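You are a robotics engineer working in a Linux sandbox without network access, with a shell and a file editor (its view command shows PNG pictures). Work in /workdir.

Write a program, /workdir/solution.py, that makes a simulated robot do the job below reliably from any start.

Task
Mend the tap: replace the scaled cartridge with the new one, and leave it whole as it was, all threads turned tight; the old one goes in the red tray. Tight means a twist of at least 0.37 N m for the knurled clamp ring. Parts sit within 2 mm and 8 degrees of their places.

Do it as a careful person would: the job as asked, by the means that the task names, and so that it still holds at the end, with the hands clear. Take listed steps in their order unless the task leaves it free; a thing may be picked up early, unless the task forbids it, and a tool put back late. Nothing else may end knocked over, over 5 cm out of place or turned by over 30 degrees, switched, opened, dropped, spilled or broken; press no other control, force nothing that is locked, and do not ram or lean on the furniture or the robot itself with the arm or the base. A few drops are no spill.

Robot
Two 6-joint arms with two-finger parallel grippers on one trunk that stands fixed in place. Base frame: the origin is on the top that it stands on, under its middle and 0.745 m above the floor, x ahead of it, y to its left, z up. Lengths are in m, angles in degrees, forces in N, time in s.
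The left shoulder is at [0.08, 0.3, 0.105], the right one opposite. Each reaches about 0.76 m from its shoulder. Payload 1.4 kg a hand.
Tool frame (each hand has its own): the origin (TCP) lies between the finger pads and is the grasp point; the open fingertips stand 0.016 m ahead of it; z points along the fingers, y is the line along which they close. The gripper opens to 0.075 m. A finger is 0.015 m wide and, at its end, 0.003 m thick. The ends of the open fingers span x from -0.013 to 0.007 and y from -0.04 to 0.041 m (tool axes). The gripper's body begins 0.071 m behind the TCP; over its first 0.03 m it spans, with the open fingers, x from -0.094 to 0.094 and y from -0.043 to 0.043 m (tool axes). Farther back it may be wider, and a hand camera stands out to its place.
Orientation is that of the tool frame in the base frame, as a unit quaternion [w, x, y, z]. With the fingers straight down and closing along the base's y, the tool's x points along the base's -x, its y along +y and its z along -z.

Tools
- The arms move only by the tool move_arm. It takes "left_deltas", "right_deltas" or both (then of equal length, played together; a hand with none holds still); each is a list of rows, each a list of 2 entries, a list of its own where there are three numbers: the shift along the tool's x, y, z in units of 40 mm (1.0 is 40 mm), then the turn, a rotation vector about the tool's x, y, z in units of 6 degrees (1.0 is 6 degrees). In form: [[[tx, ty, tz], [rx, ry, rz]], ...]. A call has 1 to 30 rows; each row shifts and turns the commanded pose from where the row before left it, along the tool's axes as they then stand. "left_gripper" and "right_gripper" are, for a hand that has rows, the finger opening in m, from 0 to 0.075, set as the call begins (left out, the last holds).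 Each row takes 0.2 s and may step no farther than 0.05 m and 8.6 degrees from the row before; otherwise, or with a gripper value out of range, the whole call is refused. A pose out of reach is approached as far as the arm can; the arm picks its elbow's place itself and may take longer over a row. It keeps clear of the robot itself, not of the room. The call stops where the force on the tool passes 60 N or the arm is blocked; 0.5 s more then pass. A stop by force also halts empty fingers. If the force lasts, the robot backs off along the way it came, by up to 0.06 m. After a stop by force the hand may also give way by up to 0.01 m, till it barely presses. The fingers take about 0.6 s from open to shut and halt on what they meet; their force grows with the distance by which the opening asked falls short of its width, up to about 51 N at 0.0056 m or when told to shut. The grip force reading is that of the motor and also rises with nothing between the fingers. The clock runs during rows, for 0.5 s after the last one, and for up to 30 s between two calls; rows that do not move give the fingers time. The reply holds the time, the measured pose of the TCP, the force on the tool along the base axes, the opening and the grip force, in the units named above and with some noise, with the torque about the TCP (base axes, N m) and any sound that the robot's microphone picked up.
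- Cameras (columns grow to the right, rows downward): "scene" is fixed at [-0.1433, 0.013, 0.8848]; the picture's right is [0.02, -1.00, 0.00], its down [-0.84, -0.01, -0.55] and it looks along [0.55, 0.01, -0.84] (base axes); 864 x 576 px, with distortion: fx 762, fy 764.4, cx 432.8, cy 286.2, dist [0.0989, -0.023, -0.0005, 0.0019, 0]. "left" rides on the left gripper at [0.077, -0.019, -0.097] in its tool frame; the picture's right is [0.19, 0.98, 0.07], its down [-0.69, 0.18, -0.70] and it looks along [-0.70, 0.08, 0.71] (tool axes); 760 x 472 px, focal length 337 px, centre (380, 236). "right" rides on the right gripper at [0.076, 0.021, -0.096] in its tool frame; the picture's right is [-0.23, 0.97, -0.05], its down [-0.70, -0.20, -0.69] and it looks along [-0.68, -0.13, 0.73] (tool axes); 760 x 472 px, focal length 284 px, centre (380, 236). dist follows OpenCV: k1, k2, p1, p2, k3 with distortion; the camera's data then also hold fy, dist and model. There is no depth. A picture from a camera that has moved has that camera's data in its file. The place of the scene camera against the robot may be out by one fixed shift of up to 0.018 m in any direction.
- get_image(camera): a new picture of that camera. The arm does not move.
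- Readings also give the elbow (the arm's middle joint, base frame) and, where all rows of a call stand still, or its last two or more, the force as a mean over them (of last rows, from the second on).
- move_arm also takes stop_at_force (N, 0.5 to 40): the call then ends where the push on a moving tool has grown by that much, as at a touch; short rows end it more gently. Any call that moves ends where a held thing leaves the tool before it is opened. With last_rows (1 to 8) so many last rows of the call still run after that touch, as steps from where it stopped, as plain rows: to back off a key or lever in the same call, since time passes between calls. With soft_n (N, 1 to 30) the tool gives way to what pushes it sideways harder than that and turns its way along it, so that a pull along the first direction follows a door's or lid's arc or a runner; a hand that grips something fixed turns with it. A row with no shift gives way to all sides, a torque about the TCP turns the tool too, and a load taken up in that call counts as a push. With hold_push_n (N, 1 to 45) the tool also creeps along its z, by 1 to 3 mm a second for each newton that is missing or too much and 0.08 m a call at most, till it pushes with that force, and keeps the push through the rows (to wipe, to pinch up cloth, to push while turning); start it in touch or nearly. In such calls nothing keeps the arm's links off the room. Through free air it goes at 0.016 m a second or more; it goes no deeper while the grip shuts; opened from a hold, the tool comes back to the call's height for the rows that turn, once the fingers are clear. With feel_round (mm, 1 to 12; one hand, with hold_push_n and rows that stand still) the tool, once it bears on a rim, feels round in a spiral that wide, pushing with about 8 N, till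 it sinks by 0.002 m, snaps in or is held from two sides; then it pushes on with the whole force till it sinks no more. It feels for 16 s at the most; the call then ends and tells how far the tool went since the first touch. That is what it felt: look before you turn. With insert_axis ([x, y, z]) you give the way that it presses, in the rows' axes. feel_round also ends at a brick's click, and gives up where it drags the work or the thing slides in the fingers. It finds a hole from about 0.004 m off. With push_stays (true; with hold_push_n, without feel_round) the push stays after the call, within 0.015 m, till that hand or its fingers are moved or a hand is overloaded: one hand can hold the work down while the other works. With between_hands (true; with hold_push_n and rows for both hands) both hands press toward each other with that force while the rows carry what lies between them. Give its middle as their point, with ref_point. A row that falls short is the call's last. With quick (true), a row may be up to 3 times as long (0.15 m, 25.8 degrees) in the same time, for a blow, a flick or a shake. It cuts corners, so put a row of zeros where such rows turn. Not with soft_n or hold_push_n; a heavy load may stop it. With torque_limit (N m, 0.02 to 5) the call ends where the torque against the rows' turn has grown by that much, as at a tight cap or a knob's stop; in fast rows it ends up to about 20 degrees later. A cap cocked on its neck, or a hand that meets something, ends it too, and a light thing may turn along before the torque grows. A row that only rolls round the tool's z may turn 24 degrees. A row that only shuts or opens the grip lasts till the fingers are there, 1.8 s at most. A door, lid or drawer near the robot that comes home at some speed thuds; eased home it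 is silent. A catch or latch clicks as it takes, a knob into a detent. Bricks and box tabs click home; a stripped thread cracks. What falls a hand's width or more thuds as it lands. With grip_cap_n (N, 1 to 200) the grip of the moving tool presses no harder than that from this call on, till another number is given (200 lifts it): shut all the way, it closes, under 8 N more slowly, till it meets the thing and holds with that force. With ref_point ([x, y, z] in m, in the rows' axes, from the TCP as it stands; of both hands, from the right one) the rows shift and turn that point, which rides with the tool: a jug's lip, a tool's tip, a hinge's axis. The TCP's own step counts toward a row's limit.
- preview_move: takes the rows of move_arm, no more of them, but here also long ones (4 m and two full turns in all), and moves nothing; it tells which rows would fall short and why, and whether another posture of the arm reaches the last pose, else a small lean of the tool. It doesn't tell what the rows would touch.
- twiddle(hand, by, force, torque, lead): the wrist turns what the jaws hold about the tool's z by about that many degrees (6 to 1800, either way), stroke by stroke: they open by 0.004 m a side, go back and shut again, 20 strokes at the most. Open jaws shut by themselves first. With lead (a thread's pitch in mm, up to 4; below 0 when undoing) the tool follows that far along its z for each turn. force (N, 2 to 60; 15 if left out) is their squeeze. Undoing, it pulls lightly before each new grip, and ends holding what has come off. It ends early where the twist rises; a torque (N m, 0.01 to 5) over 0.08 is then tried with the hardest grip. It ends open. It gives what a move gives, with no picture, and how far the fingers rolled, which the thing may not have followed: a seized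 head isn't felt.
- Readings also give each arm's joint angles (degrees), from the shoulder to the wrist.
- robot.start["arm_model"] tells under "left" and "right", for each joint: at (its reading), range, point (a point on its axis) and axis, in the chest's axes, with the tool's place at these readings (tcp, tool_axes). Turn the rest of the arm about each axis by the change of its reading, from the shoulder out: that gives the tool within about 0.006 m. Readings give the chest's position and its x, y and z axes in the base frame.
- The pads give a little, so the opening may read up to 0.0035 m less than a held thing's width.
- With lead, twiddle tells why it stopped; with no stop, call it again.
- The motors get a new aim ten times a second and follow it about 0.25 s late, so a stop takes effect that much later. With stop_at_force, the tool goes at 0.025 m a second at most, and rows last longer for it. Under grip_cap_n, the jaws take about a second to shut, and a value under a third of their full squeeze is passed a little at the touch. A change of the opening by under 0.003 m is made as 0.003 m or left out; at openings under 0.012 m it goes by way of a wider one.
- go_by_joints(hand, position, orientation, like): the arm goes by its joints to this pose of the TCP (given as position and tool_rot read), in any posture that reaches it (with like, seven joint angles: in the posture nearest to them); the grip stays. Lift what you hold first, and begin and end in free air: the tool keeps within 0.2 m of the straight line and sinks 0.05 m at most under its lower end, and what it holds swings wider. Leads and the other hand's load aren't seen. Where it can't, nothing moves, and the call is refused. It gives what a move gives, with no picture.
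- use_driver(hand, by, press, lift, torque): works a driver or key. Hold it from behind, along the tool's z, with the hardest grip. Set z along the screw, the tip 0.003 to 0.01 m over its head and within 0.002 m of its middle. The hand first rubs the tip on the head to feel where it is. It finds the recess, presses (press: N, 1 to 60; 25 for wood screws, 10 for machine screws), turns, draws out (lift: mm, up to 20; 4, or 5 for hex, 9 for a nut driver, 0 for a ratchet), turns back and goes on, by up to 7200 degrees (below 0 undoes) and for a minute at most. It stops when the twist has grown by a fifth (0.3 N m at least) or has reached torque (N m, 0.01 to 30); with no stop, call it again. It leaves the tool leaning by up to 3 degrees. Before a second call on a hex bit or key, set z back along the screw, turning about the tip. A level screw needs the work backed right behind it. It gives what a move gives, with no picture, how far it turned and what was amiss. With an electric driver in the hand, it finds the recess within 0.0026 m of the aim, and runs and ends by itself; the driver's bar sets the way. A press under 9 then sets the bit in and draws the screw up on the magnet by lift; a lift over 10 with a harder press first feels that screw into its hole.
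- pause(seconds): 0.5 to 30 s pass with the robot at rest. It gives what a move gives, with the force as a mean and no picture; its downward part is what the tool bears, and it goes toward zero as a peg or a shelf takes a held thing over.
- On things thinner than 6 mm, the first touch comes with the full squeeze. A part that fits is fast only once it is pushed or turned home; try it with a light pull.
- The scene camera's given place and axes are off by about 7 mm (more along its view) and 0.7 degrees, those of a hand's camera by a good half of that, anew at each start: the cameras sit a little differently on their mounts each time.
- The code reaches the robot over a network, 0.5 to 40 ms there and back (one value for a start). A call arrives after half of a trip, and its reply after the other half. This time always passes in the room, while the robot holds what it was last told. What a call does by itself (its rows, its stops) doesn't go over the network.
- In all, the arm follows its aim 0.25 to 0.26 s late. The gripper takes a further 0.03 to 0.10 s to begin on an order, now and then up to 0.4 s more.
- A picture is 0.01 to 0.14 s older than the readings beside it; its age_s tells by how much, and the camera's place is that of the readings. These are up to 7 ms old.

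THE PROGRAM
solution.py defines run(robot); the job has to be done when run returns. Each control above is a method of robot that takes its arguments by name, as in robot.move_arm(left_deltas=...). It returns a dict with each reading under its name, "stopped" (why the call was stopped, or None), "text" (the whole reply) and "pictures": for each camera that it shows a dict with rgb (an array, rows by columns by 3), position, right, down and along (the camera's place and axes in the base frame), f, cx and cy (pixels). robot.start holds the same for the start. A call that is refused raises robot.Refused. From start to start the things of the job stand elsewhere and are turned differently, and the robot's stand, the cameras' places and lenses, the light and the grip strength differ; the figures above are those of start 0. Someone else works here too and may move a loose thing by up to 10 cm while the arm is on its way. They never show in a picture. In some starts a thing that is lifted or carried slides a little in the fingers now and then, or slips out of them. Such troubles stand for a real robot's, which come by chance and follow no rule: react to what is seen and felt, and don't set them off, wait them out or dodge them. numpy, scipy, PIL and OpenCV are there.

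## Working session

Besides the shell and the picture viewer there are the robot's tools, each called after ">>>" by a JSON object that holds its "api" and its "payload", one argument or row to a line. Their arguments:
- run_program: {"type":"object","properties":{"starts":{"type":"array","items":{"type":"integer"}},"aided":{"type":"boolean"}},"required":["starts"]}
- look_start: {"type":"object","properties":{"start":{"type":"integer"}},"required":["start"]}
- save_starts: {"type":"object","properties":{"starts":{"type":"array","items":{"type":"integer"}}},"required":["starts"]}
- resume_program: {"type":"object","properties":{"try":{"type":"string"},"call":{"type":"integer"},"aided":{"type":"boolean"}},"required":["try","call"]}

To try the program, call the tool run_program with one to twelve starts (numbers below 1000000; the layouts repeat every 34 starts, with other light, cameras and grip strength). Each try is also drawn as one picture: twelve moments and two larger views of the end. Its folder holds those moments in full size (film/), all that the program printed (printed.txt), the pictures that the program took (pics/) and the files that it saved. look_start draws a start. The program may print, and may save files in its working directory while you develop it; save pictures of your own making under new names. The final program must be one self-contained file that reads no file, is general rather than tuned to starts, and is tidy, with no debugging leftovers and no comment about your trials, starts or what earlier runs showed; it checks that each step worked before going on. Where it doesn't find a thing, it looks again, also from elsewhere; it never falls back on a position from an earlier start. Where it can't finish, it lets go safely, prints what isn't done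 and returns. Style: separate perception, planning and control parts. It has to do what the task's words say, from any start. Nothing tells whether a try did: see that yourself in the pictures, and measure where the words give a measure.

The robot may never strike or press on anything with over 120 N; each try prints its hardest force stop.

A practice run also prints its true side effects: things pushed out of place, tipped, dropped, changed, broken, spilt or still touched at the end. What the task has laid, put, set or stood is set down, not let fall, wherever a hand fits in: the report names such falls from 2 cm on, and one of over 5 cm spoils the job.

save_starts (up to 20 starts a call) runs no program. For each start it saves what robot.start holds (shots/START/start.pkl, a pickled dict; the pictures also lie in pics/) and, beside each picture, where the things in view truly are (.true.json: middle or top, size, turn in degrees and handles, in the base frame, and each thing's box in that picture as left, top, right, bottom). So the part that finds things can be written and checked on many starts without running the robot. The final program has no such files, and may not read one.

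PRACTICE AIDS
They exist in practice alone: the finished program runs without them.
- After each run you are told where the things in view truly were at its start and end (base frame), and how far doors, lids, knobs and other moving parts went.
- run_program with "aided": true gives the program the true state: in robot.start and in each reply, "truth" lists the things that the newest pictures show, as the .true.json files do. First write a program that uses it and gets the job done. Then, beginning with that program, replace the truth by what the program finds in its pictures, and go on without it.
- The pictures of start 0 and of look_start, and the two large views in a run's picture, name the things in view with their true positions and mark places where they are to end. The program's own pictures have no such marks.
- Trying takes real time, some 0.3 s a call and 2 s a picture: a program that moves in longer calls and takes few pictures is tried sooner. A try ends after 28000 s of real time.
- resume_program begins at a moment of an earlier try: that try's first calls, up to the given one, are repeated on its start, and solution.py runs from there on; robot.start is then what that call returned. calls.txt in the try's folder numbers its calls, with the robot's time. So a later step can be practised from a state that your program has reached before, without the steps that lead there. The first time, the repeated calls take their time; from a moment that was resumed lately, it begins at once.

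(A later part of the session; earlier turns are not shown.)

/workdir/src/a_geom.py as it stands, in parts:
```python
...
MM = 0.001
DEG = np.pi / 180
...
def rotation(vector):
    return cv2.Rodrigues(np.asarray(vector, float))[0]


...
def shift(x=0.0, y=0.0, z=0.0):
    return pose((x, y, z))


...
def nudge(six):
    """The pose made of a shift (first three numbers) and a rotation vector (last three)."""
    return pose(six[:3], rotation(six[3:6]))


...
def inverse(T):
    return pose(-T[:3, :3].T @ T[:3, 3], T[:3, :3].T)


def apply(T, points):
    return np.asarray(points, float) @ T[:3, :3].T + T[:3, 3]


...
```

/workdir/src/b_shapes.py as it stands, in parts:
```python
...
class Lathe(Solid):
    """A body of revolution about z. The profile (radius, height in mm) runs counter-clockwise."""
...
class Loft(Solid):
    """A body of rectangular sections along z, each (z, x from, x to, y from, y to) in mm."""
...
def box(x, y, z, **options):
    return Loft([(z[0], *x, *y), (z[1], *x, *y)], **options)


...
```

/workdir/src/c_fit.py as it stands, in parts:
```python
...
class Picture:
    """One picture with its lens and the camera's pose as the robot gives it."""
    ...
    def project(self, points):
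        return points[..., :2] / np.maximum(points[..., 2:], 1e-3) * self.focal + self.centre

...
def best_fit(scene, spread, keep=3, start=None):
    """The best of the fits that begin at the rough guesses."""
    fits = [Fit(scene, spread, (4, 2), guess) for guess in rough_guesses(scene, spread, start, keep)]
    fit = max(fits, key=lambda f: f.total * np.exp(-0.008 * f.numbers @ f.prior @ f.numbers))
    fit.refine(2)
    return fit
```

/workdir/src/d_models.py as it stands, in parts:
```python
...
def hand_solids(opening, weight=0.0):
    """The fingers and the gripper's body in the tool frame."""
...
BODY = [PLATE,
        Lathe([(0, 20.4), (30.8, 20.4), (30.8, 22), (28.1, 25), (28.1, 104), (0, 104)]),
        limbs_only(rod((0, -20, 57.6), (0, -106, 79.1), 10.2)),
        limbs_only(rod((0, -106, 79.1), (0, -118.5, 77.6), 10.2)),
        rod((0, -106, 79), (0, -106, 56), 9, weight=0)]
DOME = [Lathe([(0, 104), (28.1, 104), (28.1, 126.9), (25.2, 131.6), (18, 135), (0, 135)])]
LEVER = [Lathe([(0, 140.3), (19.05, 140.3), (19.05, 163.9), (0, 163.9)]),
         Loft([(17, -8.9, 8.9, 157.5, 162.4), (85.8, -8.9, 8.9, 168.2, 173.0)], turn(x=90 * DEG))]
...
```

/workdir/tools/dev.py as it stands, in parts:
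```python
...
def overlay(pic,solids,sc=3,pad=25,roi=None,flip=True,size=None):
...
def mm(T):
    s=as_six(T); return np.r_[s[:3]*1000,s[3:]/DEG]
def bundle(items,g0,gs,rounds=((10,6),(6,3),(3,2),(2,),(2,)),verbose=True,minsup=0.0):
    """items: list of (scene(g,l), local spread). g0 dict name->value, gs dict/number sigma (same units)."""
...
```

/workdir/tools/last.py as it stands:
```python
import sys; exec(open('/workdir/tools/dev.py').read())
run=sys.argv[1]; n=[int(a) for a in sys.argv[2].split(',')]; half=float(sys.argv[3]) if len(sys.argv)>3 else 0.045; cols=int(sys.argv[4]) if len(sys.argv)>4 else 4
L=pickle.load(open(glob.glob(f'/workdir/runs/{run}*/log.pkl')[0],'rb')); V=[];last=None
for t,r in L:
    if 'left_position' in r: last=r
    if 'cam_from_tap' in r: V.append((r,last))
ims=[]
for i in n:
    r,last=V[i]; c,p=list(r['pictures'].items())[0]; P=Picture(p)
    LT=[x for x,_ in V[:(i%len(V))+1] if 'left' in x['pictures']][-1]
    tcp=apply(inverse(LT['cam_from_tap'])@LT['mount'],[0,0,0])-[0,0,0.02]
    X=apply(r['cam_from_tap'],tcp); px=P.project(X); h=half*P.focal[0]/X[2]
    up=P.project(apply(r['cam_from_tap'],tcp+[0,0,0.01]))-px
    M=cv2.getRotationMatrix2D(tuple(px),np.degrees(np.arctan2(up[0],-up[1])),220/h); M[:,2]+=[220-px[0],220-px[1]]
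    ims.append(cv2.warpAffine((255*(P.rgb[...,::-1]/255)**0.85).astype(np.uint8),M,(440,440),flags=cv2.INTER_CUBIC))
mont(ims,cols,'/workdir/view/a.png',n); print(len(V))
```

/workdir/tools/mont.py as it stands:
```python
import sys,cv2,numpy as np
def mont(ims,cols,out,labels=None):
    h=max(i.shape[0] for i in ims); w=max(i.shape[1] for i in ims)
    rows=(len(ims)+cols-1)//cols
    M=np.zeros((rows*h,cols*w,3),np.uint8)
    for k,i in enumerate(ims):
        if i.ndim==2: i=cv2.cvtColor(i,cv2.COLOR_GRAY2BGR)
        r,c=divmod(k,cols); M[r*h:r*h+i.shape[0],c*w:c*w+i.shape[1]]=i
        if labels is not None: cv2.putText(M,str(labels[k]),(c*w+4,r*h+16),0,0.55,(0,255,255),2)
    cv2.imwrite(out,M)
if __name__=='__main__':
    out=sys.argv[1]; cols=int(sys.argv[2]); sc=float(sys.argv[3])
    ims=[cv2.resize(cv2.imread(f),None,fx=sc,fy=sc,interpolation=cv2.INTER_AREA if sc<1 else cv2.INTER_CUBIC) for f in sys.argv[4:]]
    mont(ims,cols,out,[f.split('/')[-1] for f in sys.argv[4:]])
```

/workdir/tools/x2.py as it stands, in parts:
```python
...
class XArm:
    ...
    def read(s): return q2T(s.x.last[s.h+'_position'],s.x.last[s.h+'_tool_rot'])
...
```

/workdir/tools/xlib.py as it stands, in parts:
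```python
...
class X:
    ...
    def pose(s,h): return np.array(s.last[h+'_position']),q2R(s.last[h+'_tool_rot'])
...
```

View /workdir/view/a.png

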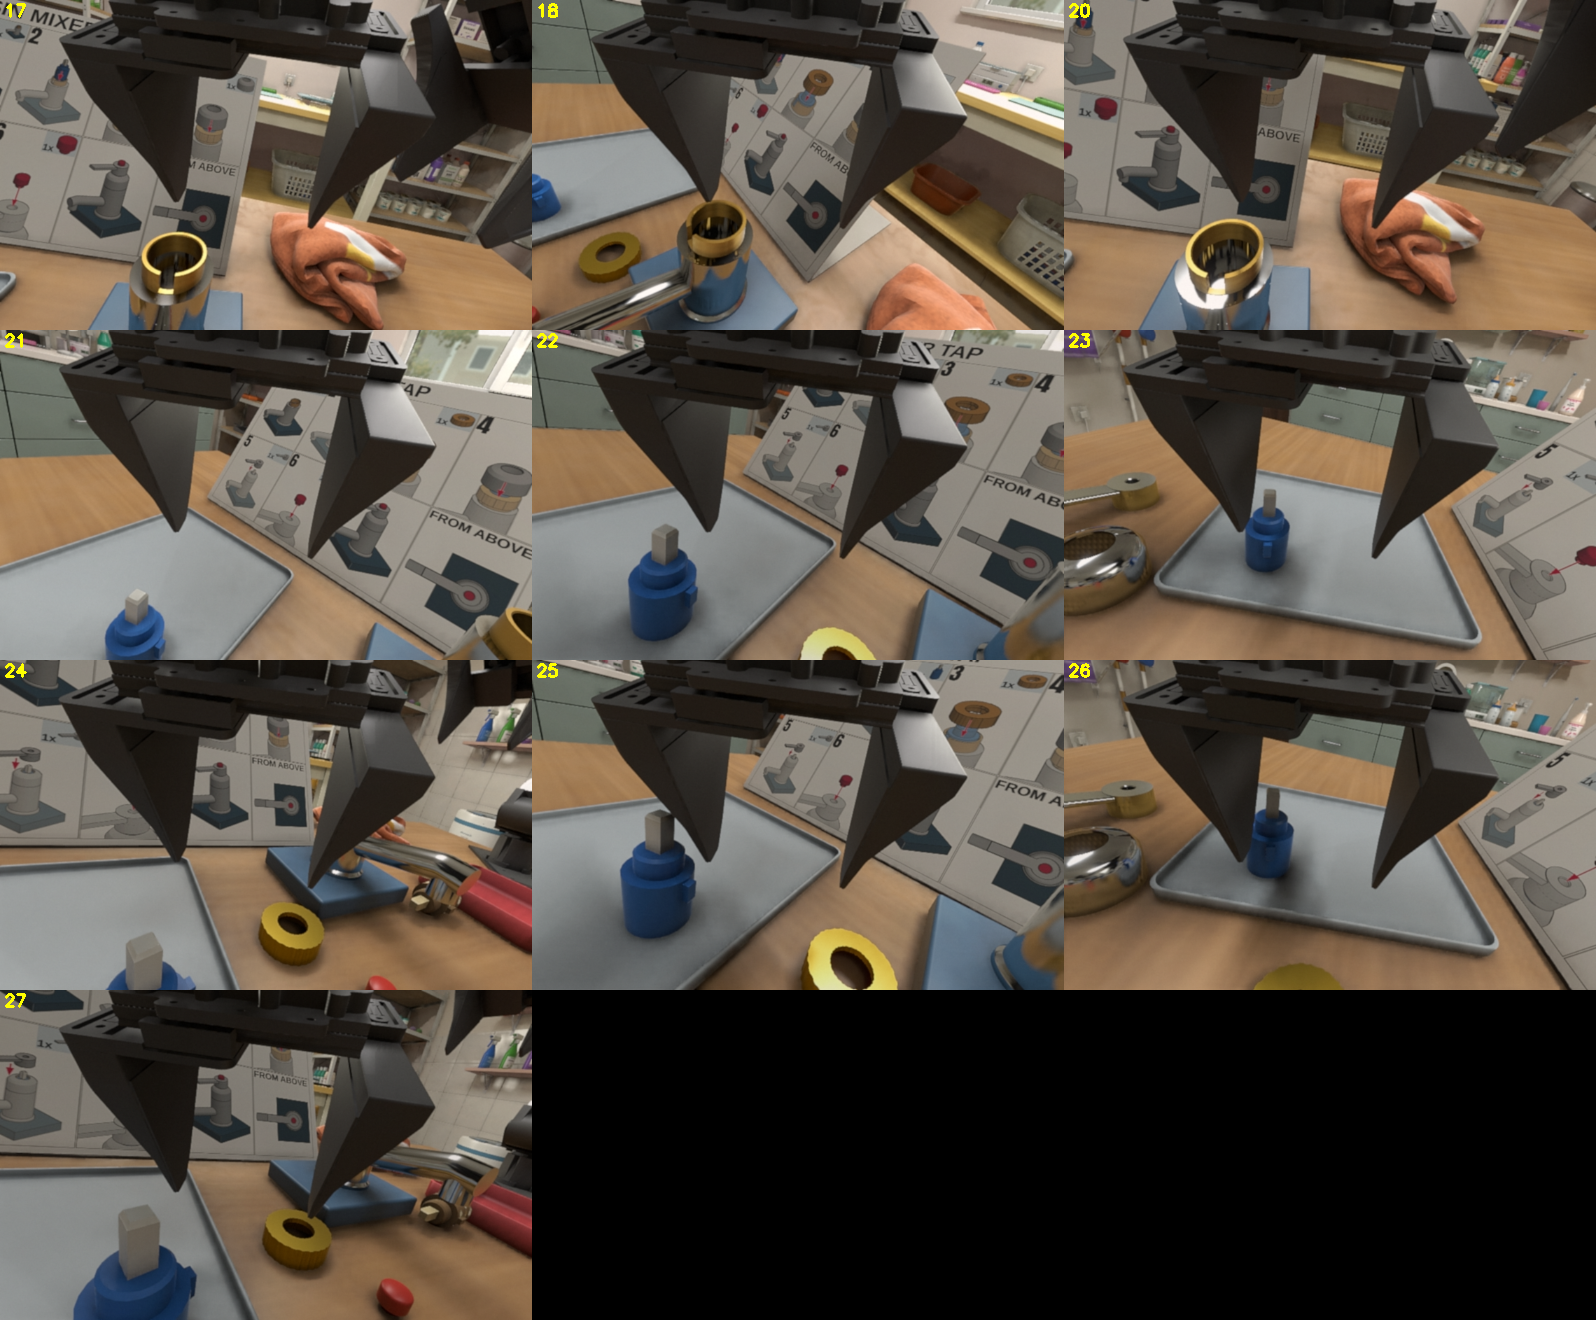

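```bash
cd /workdir && cat >> tools/dev.py <<'E'
def views(run):
    L=pickle.load(open(glob.glob(f'/workdir/runs/{run}*/log.pkl')[0],'rb')); V=[];last=None
    for t,r in L:
        if 'left_position' in r: last=r
        if 'cam_from_tap' in r:
            c,p=list(r['pictures'].items())[0]
            V.append(dict(tag=t,cam=c,pic=Picture(p),T=r['cam_from_tap'],mount=r['mount'],w=last[c+'_gripper_width'],truth=r.get('truth')))
    return V
E
cat > /tmp/g1.py <<'E'
exec(open('/workdir/tools/dev.py').read())
def neck(g): return [Lathe([(g['ni'],104),(g['no'],104),(g['no'],g['nz']),(g['ni'],g['nz'])],colour='brass')]
def cart(g,col=None):
    return [Lathe([(0,86),(g['cr'],86),(g['cr'],g['cz']),(g['kr'],g['cz']),(g['kr'],g['kz']),(0,g['kz'])],colour=col),
      box((-g['sx'],g['sx']),(-g['sy'],g['sy']),(g['kz'],g['sz']),spacing=1.0),
      box((-g['lw'],g['lw']),(-g['lr'],-16.5),(g['l0'],g['l1']),spacing=1.0,colour=col)]
V=views('012'); A=[V[i] for i in (7,8,9,10,11,12,13,14)]; del V
V=views('015'); print([(i,v['tag'],v['cam']) for i,v in enumerate(V)])
B=[v for v in V if v['tag']=='look' and v['cam']=='left']; N=[v for v in V if v['tag']=='new']; C=[V[i] for i in (1,2,3)]
items=[]
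def item(v,f): 
    hs=[(s,v['mount']) for s in hand_solids(v['w'])]
    return (lambda g,l:[(v['pic'],[(s,v['T']@nudge(l)) for s in f(g)]+hs)],[1.5*MM]*3+[0.5*DEG]*3)
for v in A+C: items.append(item(v,lambda g:BODY+neck(g)+cart(g)))
for v in B: items.append(item(v,lambda g:BODY+neck(g)))
g0=dict(ni=18,no=21,nz=120,cr=17.5,cz=122,kr=11.5,kz=133,sx=4.5,sy=4.5,sz=154,lw=3,lr=20.5,l0=108,l1=119)
g,loc=bundle(items,g0,1.5,rounds=((6,3),(4,3),(3,2),(2,),(2,)))
ims=[overlay(v['pic'],it[0](g,l)[0][1][5:],size=440) for v,it,l in zip(A+C+B,items,loc)]
mont([ims[i] for i in (0,1,2,3,7,8,11,14)],4,'/workdir/view/a.png',range(8))
E
python3 /tmp/g1.py
```

```text
[(0, 'look', 'right'), (1, 'look', 'right'), (2, 'look', 'right'), (3, 'look', 'right'), (4, 'look', 'right'), (5, 'pic', 'left'), (6, 'look', 'right'), (7, 'pic', 'left'), (8, 'pic', 'left'), (9, 'look', 'right'), (10, 'pic', 'left'), (11, 'pic', 'left'), (12, 'pic', 'left'), (13, 'look', 'left'), (14, 'look', 'left'), (15, 'look', 'left'), (16, 'look', 'left'), (17, 'new', 'left'), (18, 'new', 'left'), (19, 'new', 'left'), (20, 'new', 'left'), (21, 'new', 'left'), (22, 'new', 'left'), (23, 'new', 'left')]Traceback (most recent call last):
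  File "/tmp/g1.py", line 17, in <module>
    g,loc=bundle(items,g0,1.5,rounds=((6,3),(4,3),(3,2),(2,),(2,)))
          ~~~~~~^^^^^^^^^^^^^^^^^^^^^^^^^^^^^^^^^^^^^^^^^^^^^^^^^^^
  File "<string>", line 45, in bundle
  File "/workdir/src/c_fit.py", line 147, in offsets
    moved = np.vstack(edge_rows(solids))[self.index, :3]
            ~~~~~~~~~~~~~~~~~~~~~~~~~~~~^^^^^^^^^^^^^^^^
IndexError: index 1810 is out of bounds for axis 0 with size 1810
```

View /workdir/view/a.png

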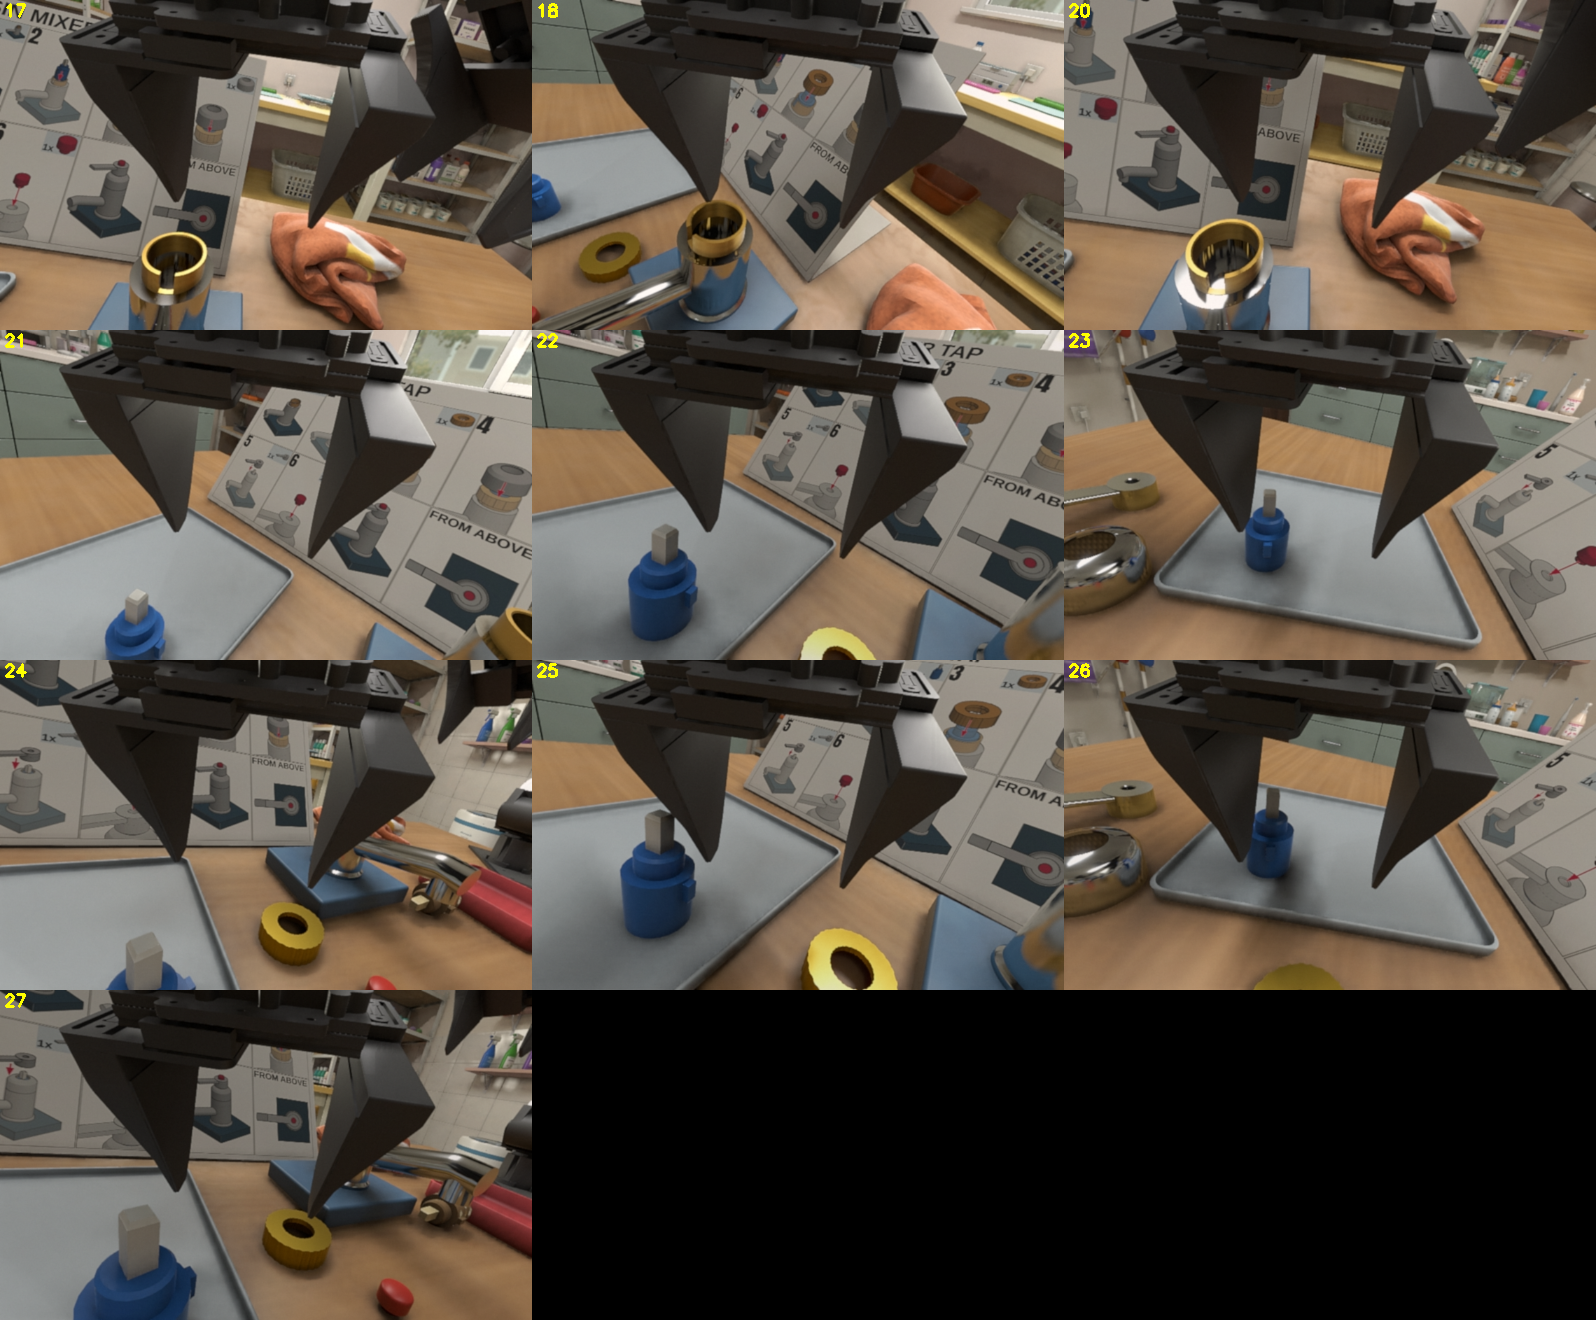

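```bash
cd /workdir && cat >> tools/dev.py <<'E'
def frozen(f,g0):
    """same edge counts whatever g is"""
    ref=f(g0)
    def h(g):
        out=[]
        for s,r in zip(f(g),ref):
            if s is r: out.append(s)
            elif isinstance(s,Lathe): s.counts=r.counts; out.append(s)
            else: out.append(Loft(s.sections/MM,s.frame,s.colour,s.weight,r.counts))
        return out
    return h
def item(v,f,g0,sp=(1.5,0.5),T=None):
    hs=[(s,v['mount']) for s in hand_solids(v['w'])]; f=frozen(f,g0); T=v['T'] if T is None else T
    return (lambda g,l:[(v['pic'],[(s,T@nudge(l)) for s in f(g)]+hs)],[sp[0]*MM]*3+[sp[1]*DEG]*3)
E
cat > /tmp/g1.py <<'E'
exec(open('/workdir/tools/dev.py').read())
def neck(g): return [Lathe([(g['ni'],104),(g['no'],104),(g['no'],g['nz']),(g['ni'],g['nz'])],colour='brass')]
def cart(g,col=None):
    return [Lathe([(0,86),(g['cr'],86),(g['cr'],g['cz']),(g['kr'],g['cz']),(g['kr'],g['kz']),(0,g['kz'])],colour=col),
      box((-g['sx'],g['sx']),(-g['sy'],g['sy']),(g['kz'],g['sz']),spacing=1.0),
      box((-g['lw'],g['lw']),(-g['lr'],-16.5),(g['l0'],g['l1']),spacing=1.0,colour=col)]
V=views('012'); A=[V[i] for i in (7,8,9,10,11,12,13,14)]; del V
V=views('015')
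B=[v for v in V if v['tag']=='look' and v['cam']=='left']; N=[v for v in V if v['tag']=='new']; C=[V[i] for i in (1,2,3)]
items=[]
g0=dict(ni=18,no=21,nz=120,cr=17.5,cz=122,kr=11.5,kz=133,sx=4.5,sy=4.5,sz=154,lw=3,lr=20.5,l0=108,l1=119)
for v in A+C: items.append(item(v,lambda g:BODY+neck(g)+cart(g),g0))
for v in B: items.append(item(v,lambda g:BODY+neck(g),g0))
g,loc=bundle(items,g0,1.5,rounds=((6,3),(4,3),(3,2),(2,),(2,)))
ims=[overlay(v['pic'],it[0](g,l)[0][1][5:],size=440) for v,it,l in zip(A+C+B,items,loc)]
# new cartridge
TT=pose((0.333,0.056,-0.005),rotation((0,0,-125*DEG))); P=inverse(TT)@pose((0.359,0.284,0.033-0.120),rotation((0,0,-17*DEG)))
its=[]
g1={k:g[k] for k in g if k[0]!='n'}
for v in N:
    T=v['T']@P@shift(z=.12); hs=[(s,v['mount']) for s in hand_solids(v['w'])]; S=cart(g1,'blue')
    f=best_fit(lambda l:[(v['pic'],[(s,T@nudge(l)@shift(z=-.12)) for s in S]+hs)],[6*MM]*3+[1*DEG,1*DEG,3*DEG]); print(mm(nudge(f.numbers)),f.support)
    its.append(item(v,lambda g:cart(g,'blue'),g1,(2,1),T@nudge(f.numbers)@shift(z=-.12)))
use=(1,2,4,5,6)
g2,loc=bundle([its[i] for i in use],g1,dict(cr=0.01,sz=0.01,**{'*':1.0}),rounds=((4,3),(3,2),(2,),(2,)))
ims2=[overlay(N[i]['pic'],its[i][0](g2,l)[0][1],size=440) for i,l in zip(use,loc)]
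mont([ims[i] for i in (0,1,2,3,7,8,11)]+ims2,4,'/workdir/view/a.png',range(12))
E
python3 /tmp/g1.py
```

```text
ni=18.37(0.04) no=21.10(0.03) nz=120.15(0.05) cr=17.69(0.04) cz=122.17(0.06) kr=12.01(0.04) kz=132.84(0.07) sx=4.50(0.04) sy=4.49(0.05) sz=153.87(0.10) lw=3.55(0.05) lr=21.14(0.06) l0=108.85(0.14) l1=120.13(0.09)
support [0.61 0.53 0.51 0.55 0.56 0.53 0.55 0.55 0.49 0.44 0.42 0.68 0.53 0.72 0.69]
[-0.37  9.35 -3.03  1.11 -0.03  1.13] 0.5827175862584089
[ 0.14  7.44 -2.1   0.96  0.25  1.06] 0.6123069648748591
[-1.22 10.45 -4.17  1.34  0.82  0.8 ] 0.6184572891120472
[-2.21  8.39 -1.27 -0.19 -0.47 -0.27] 0.6070429078755316
[ 0.44  7.25 -1.65  0.95  0.16  1.25] 0.6129306975542682
[-1.01 10.32 -3.49  1.34  0.85  0.56] 0.5543022659273755
[-0.3   7.16 -3.01 -0.43 -1.17  1.06] 0.44904339096038937
cr=17.69(0.01) cz=122.08(0.12) kr=12.00(0.05) kz=133.07(0.11) sx=4.61(0.05) sy=4.60(0.04) sz=153.87(0.01) lw=3.19(0.09) lr=21.14(0.10) l0=108.50(0.30) l1=119.90(0.19)
support [0.64 0.63 0.63 0.56 0.5 ]
```

View /workdir/view/a.png

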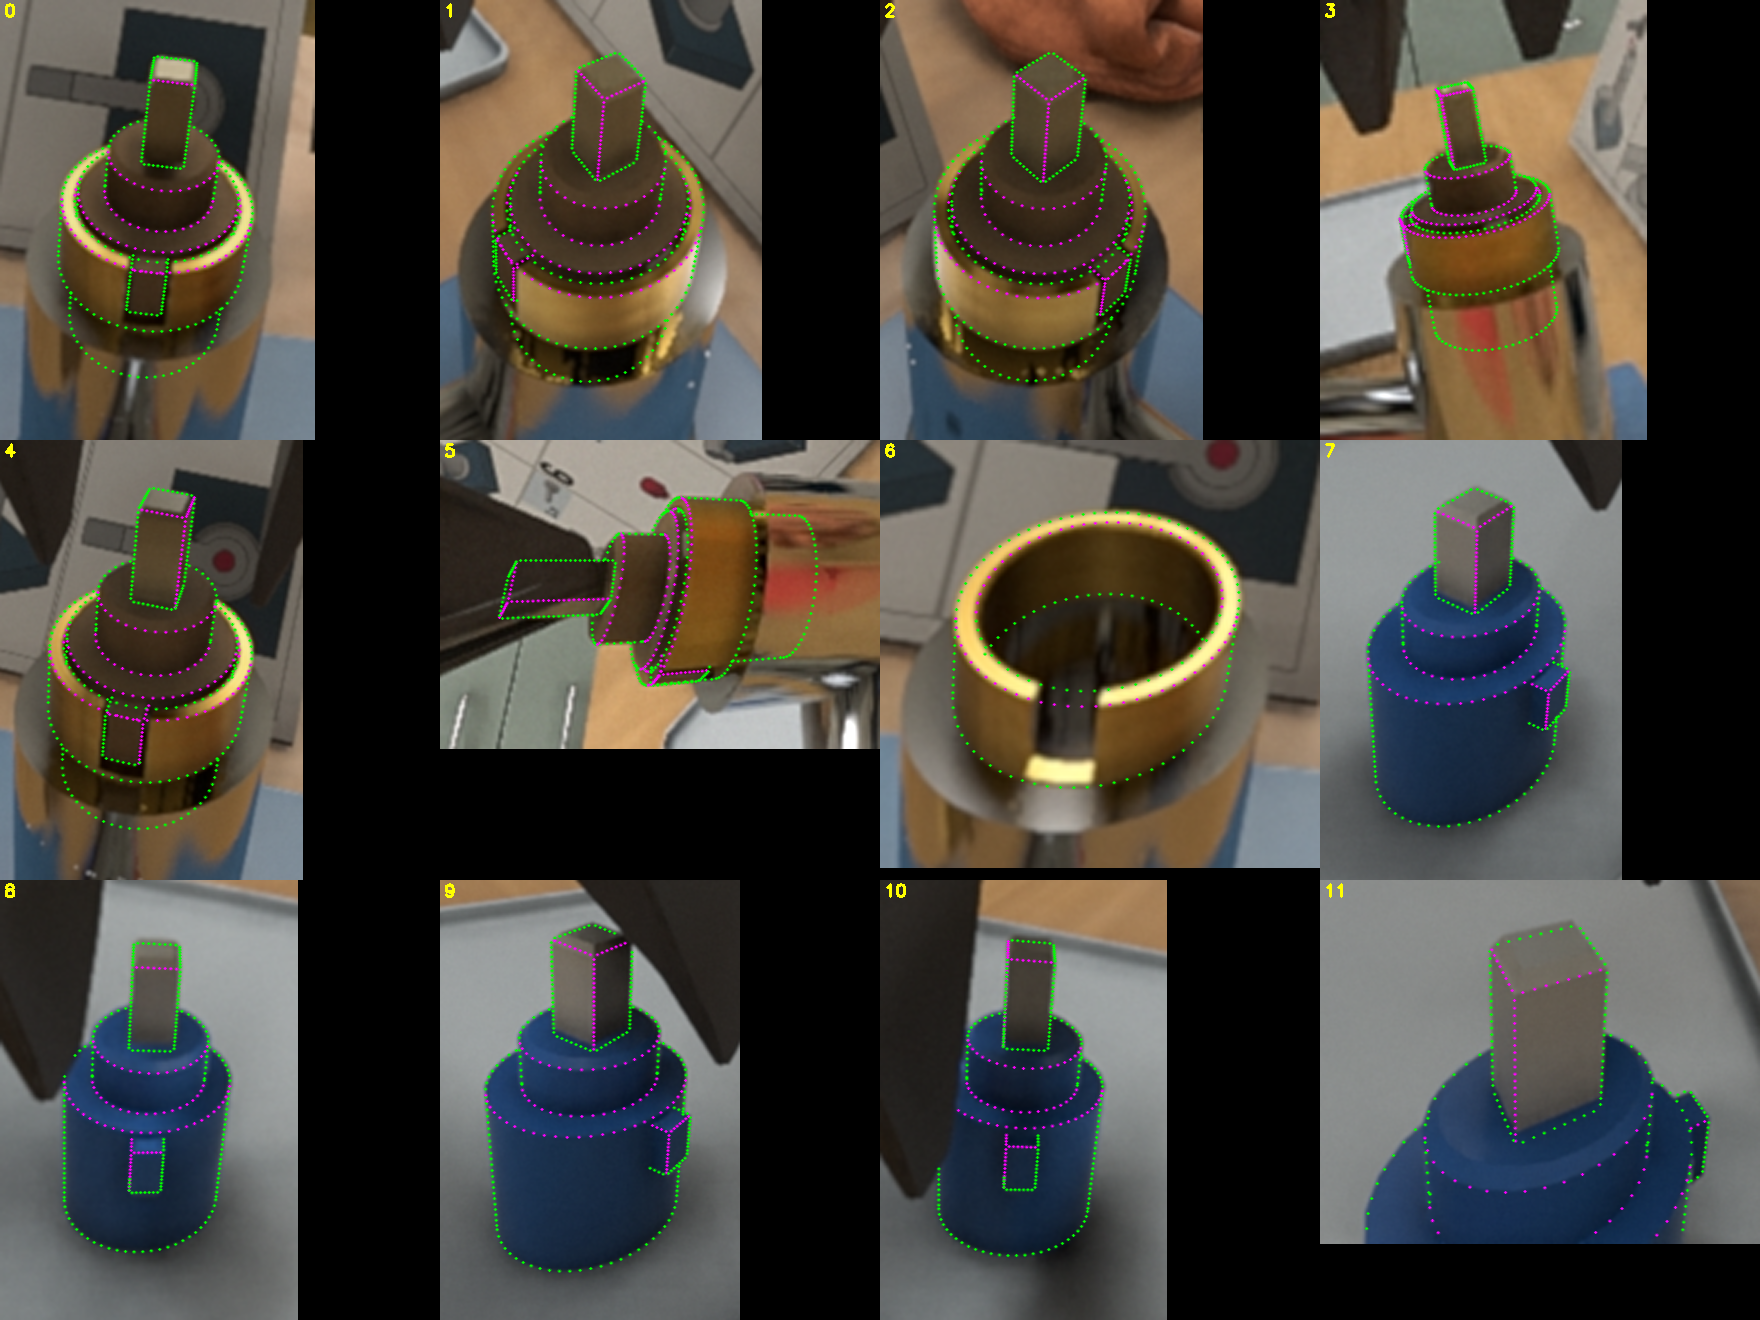

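```bash
cd /workdir
cat > /tmp/g2.py <<'E'
exec(open('/workdir/tools/dev.py').read())
NECK=[Lathe([(18.35,104),(21.1,104),(21.1,120.1),(18.35,120.1)],colour='brass')]
CART=[Lathe([(0,86),(17.6,86),(17.6,122.1),(12,122.1),(12,133),(0,133)]),box((-4.55,4.55),(-4.55,4.55),(133,153.9),spacing=1.0)]
def ring(g): return [Lathe([(g['ri'],g['r1']-3),(21.5,g['r1']-3),(21.5,g['r0']),(g['ro'],g['r0']),(g['ro'],g['r1']),(g['ri'],g['r1'])],colour='brass')]
def dome(g): return [Lathe([(26,g['d0']),(g['dr'],g['d0']),(g['dr'],g['d1']),(g['r2'],g['d2']),(g['r3'],g['d3']),(g['dh'],g['d4']),(g['dh'],g['d4']-2),(26,g['d1'])])]
V=views('009'); print([(i,v['tag'],v['cam']) for i,v in enumerate(V)])
A=[V[i] for i in (7,10,11,12,14,15,16,17)]; H=[V[i] for i in (2,)]
g0=dict(ri=13,ro=24.5,r0=111,r1=127)
its=[item(v,lambda g:BODY+NECK+CART+ring(g),g0) for v in A]
g,loc=bundle(its,g0,1.5,rounds=((6,3),(4,3),(3,2),(2,),(2,)))
ims=[overlay(v['pic'],it[0](g,l)[0][1],size=440,pad=0,roi=tuple(np.clip(np.r_[v['pic'].project(apply(v['T'],[0,0,.125]))-90,v['pic'].project(apply(v['T'],[0,0,.125]))+90],0,[760,472,760,472]).astype(int))) for v,it,l in zip(A,its,loc)]
ims=[ims[i] for i in (0,5,6)]
V=views('008'); A=[V[i] for i in (3,4,5,6,7,8,9,10)]
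g0=dict(d0=104,dr=28.1,d1=126.9,r2=25.2,d2=131.6,r3=19,d3=135,dh=14,d4=136.8)
its=[item(v,lambda g:BODY+CART+dome(g),g0) for v in A]
g,loc=bundle(its,g0,dict(d0=0.01,r2=0.01,r3=0.01,**{'*':1.5}),rounds=((6,3),(4,3),(3,2),(2,),(2,)))
def ov(v,S,z): 
    c=v['pic'].project(apply(v['T'],[0,0,z])); return overlay(v['pic'],S,size=440,roi=tuple(np.clip(np.r_[c-90,c+90],0,[760,472,760,472]).astype(int)))
ims+=[ov(A[i],its[i][0](g,loc[i])[0][1],.125) for i in (0,3,5)]
V=views('007'); print([(i,v['tag'],v['cam']) for i,v in enumerate(V)])
A=[V[i] for i in (3,4,5,6)]
def lever(g): return [Lathe([(0,g['h0']),(g['hr'],g['h0']),(g['hr'],g['h1']),(g['hh'],g['h1']),(g['hh'],g['h1']-7),(0,g['h1']-7)]),LEVER[1]]
g0=dict(h0=140.3,h1=163.9,hr=19.05,hh=5.3)
its=[item(v,lambda g:BODY+DOME+lever(g),g0) for v in A]
g,loc=bundle(its,g0,1.0,rounds=((4,3),(3,2),(2,),(2,)))
ims+=[ov(A[i],its[i][0](g,loc[i])[0][1],.155) for i in (1,3)]
mont(ims,4,'/workdir/view/a.png',range(12))
E
python3 /tmp/g2.py; python3 tools/last.py 006 -1,-2,-3,-4 0.03 4 >/dev/null; cp view/a.png view/b.png; python3 /tmp/g2.py >/dev/null
```

```text
[(0, 'pic', 'left'), (1, 'pic', 'right'), (2, 'pic', 'left'), (3, 'pic', 'right'), (4, 'pic', 'left'), (5, 'pic', 'left'), (6, 'pic', 'left'), (7, 'look', 'left'), (8, 'pic', 'right'), (9, 'look', 'left'), (10, 'look', 'left'), (11, 'look', 'left'), (12, 'look', 'left'), (13, 'look', 'left'), (14, 'look', 'left'), (15, 'look', 'left'), (16, 'pic', 'right'), (17, 'pic', 'left'), (18, 'pic', 'right'), (19, 'pic', 'left'), (20, 'pic', 'right')]
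ri=12.28(0.09) ro=25.04(0.04) r0=111.07(0.12) r1=127.50(0.08)
support [0.56 0.14 0.53 0.65 0.64 0.61 0.52 0.6 ]
d0=104.00(0.01) dr=27.97(0.04) d1=127.56(0.17) r2=25.20(0.01) d2=132.46(0.09) r3=19.00(0.01) d3=134.83(1.32) dh=13.19(0.05) d4=137.00(0.07)
support [0.59 0.58 0.59 0.57 0.53 0.53 0.44 0.51]
[(0, 'pic', 'left'), (1, 'pic', 'left'), (2, 'pic', 'left'), (3, 'look', 'left'), (4, 'look', 'left'), (5, 'look', 'left'), (6, 'look', 'left'), (7, 'pic', 'right'), (8, 'pic', 'left'), (9, 'pic', 'right'), (10, 'pic', 'left'), (11, 'pic', 'right')]
h0=140.89(0.20) h1=163.92(0.11) hr=19.07(0.05) hh=5.62(0.10)
support [0.56 0.59 0.58 0.6 ]
```

View /workdir/view/a.png

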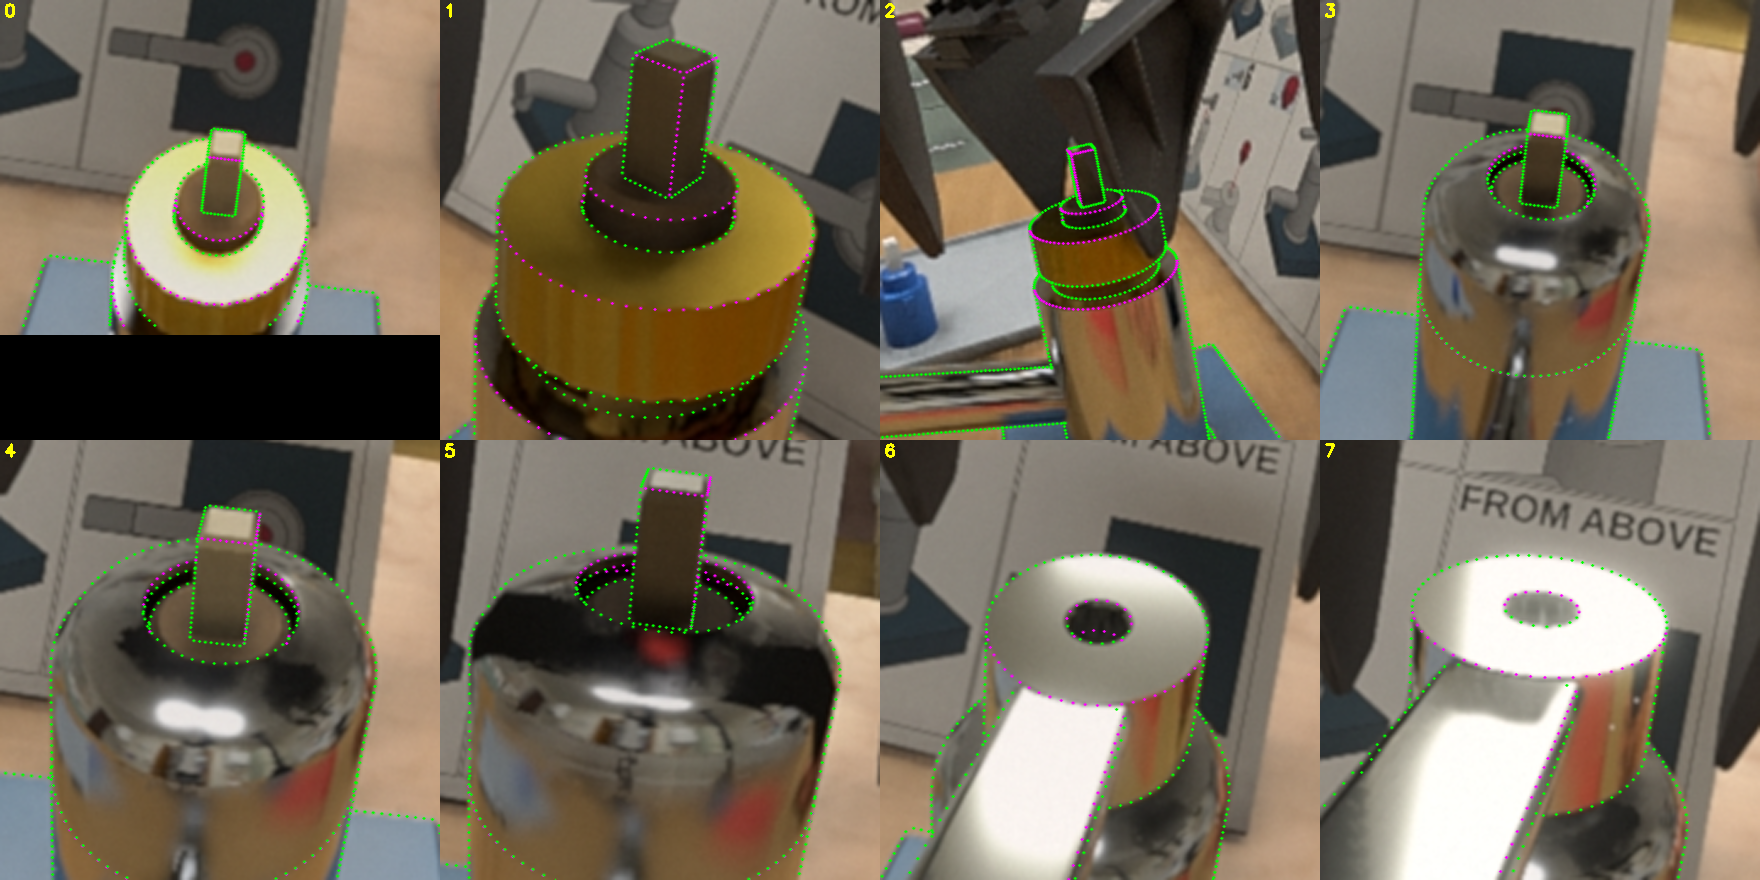

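View /workdir/view/b.png

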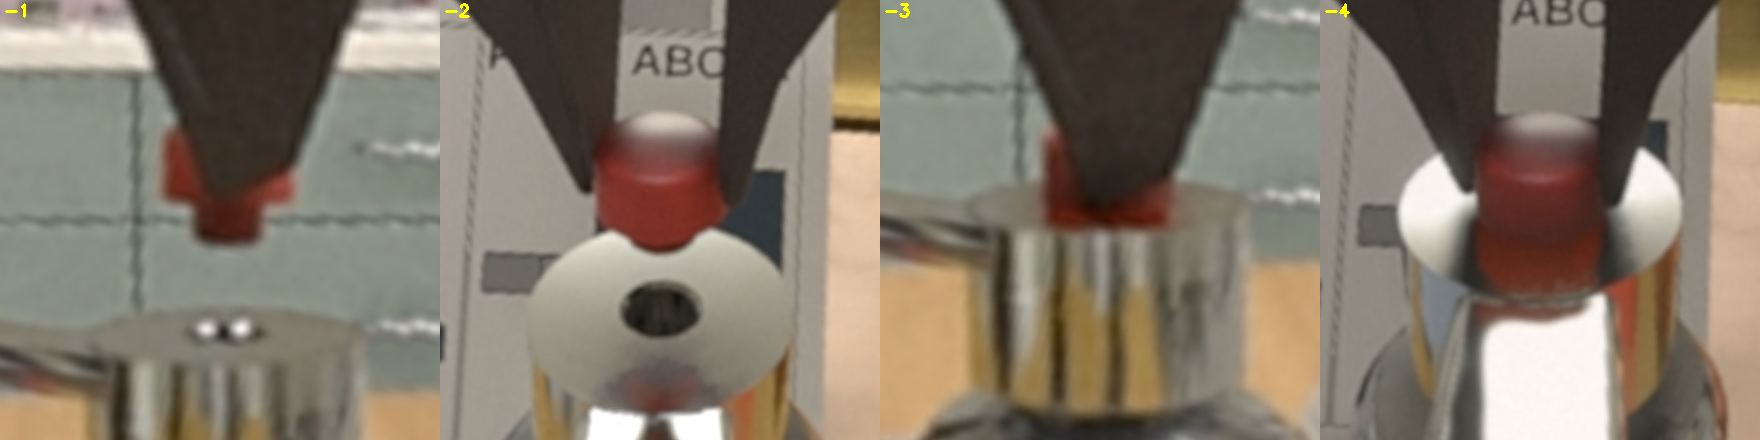

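```bash
cd /workdir
cat > /tmp/lay.py <<'E'
exec(open('/workdir/tools/dev.py').read())
ims=[];sizes={}
for s in range(34):
    T={}
    for f in glob.glob(f'/workdir/shots/{s}/pics/*.true.json'):
        d=json.load(open(f)); d=d if isinstance(d,list) else d.get('things',d)
        for t in d:
            if 'size' in t or t['name'] not in T: T[t['name']]=t
    if s==0: print(T['mixer leaflet'],T['orange t-shirt'])
    im=np.full((330,280,3),255,np.uint8); P=lambda p:(int(140-(p[1]-0.12)*280),int(300-p[0]*380*280/380))
    P=lambda p:(int(140-(p[1]-0.13)*300),int(250-p[0]*300)); im=im[:260]
    for n,t in T.items():
        c=t.get('centre') or t.get('top')
        if 'size' in t: sizes.setdefault(n,set()).add(tuple(t['size']))
        if 'size' in t and 'yaw' in t:
            R=rotation((0,0,t['yaw']*DEG)); h=np.array(t['size'])/2
            q=np.array([P(c+R@(h*k)) for k in ((1,1,0),(1,-1,0),(-1,-1,0),(-1,1,0))])
            col={'red tray':(0,0,255),'new cartridge':(255,0,0),'mixer leaflet':(0,150,0),'grey spares tray':(120,120,120)}.get(n,(0,0,0))
            cv2.polylines(im,[q],True,col,1,cv2.LINE_AA)
        elif c: cv2.circle(im,P(c),28,(0,140,255),1,cv2.LINE_AA); sizes.setdefault(n,set())
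    for r in (0.22,0.42): cv2.circle(im,P((0.06,0.3)),int(r*300),(200,160,200),1,cv2.LINE_AA)
    for y in (0.3,-0.3): cv2.circle(im,P((0.06,y)),12,(0,0,0),-1)
    ims.append(im)
mont(ims,7,'/workdir/view/a.png',range(34))
for n,v in sizes.items(): print(n,len(v),list(v)[:4])
E
python3 /tmp/lay.py; python3 tools/mont.py view/b.png 6 0.36 $(for s in $(seq 1 30); do ls shots/$s/pics/*scene.png; done)
```

```text
{'name': 'mixer leaflet', 'centre': [0.59, 0.073, 0.127], 'size': [0.42, 0.193, 0.265], 'yaw': -128.0, 'tilt': 0, 'foot_top_z': [-0.005, 0.26], 'box': [0, 99, 366, 472]} {'name': 'orange t-shirt', 'centre': [0.337, -0.19, 0.017], 'corners': [[0.236, -0.145, 0.005], [0.303, -0.314, 0.0], [0.432, -0.248, 0.01], [0.396, -0.115, 0.011]], 'top_z': 0.06, 'own_corners': [[0.39, -0.205, -0.002], [0.33, -0.192, -0.004], [0.352, -0.121, -0.004], [0.296, -0.306, -0.004]], 'lies_open': 0.22, 'neck': [0.279, -0.187, -0.003], 'box': [513, 273, 685, 423]}
spare basin mixer 1 [(0.13, 0.174, 0.12)]
new cartridge 1 [(0.035, 0.038, 0.068)]
dome cover 1 [(0.056, 0.056, 0.033)]
mixer lever 1 [(0.038, 0.105, 0.034)]
lever plug 1 [(0.018, 0.018, 0.017)]
red tray 1 [(0.13, 0.13, 0.028)]
grey spares tray 1 [(0.2, 0.24, 0.012)]
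orange t-shirt 0 []
mixer leaflet 1 [(0.42, 0.193, 0.265)]
scaled cartridge 1 [(0.035, 0.038, 0.068)]
```

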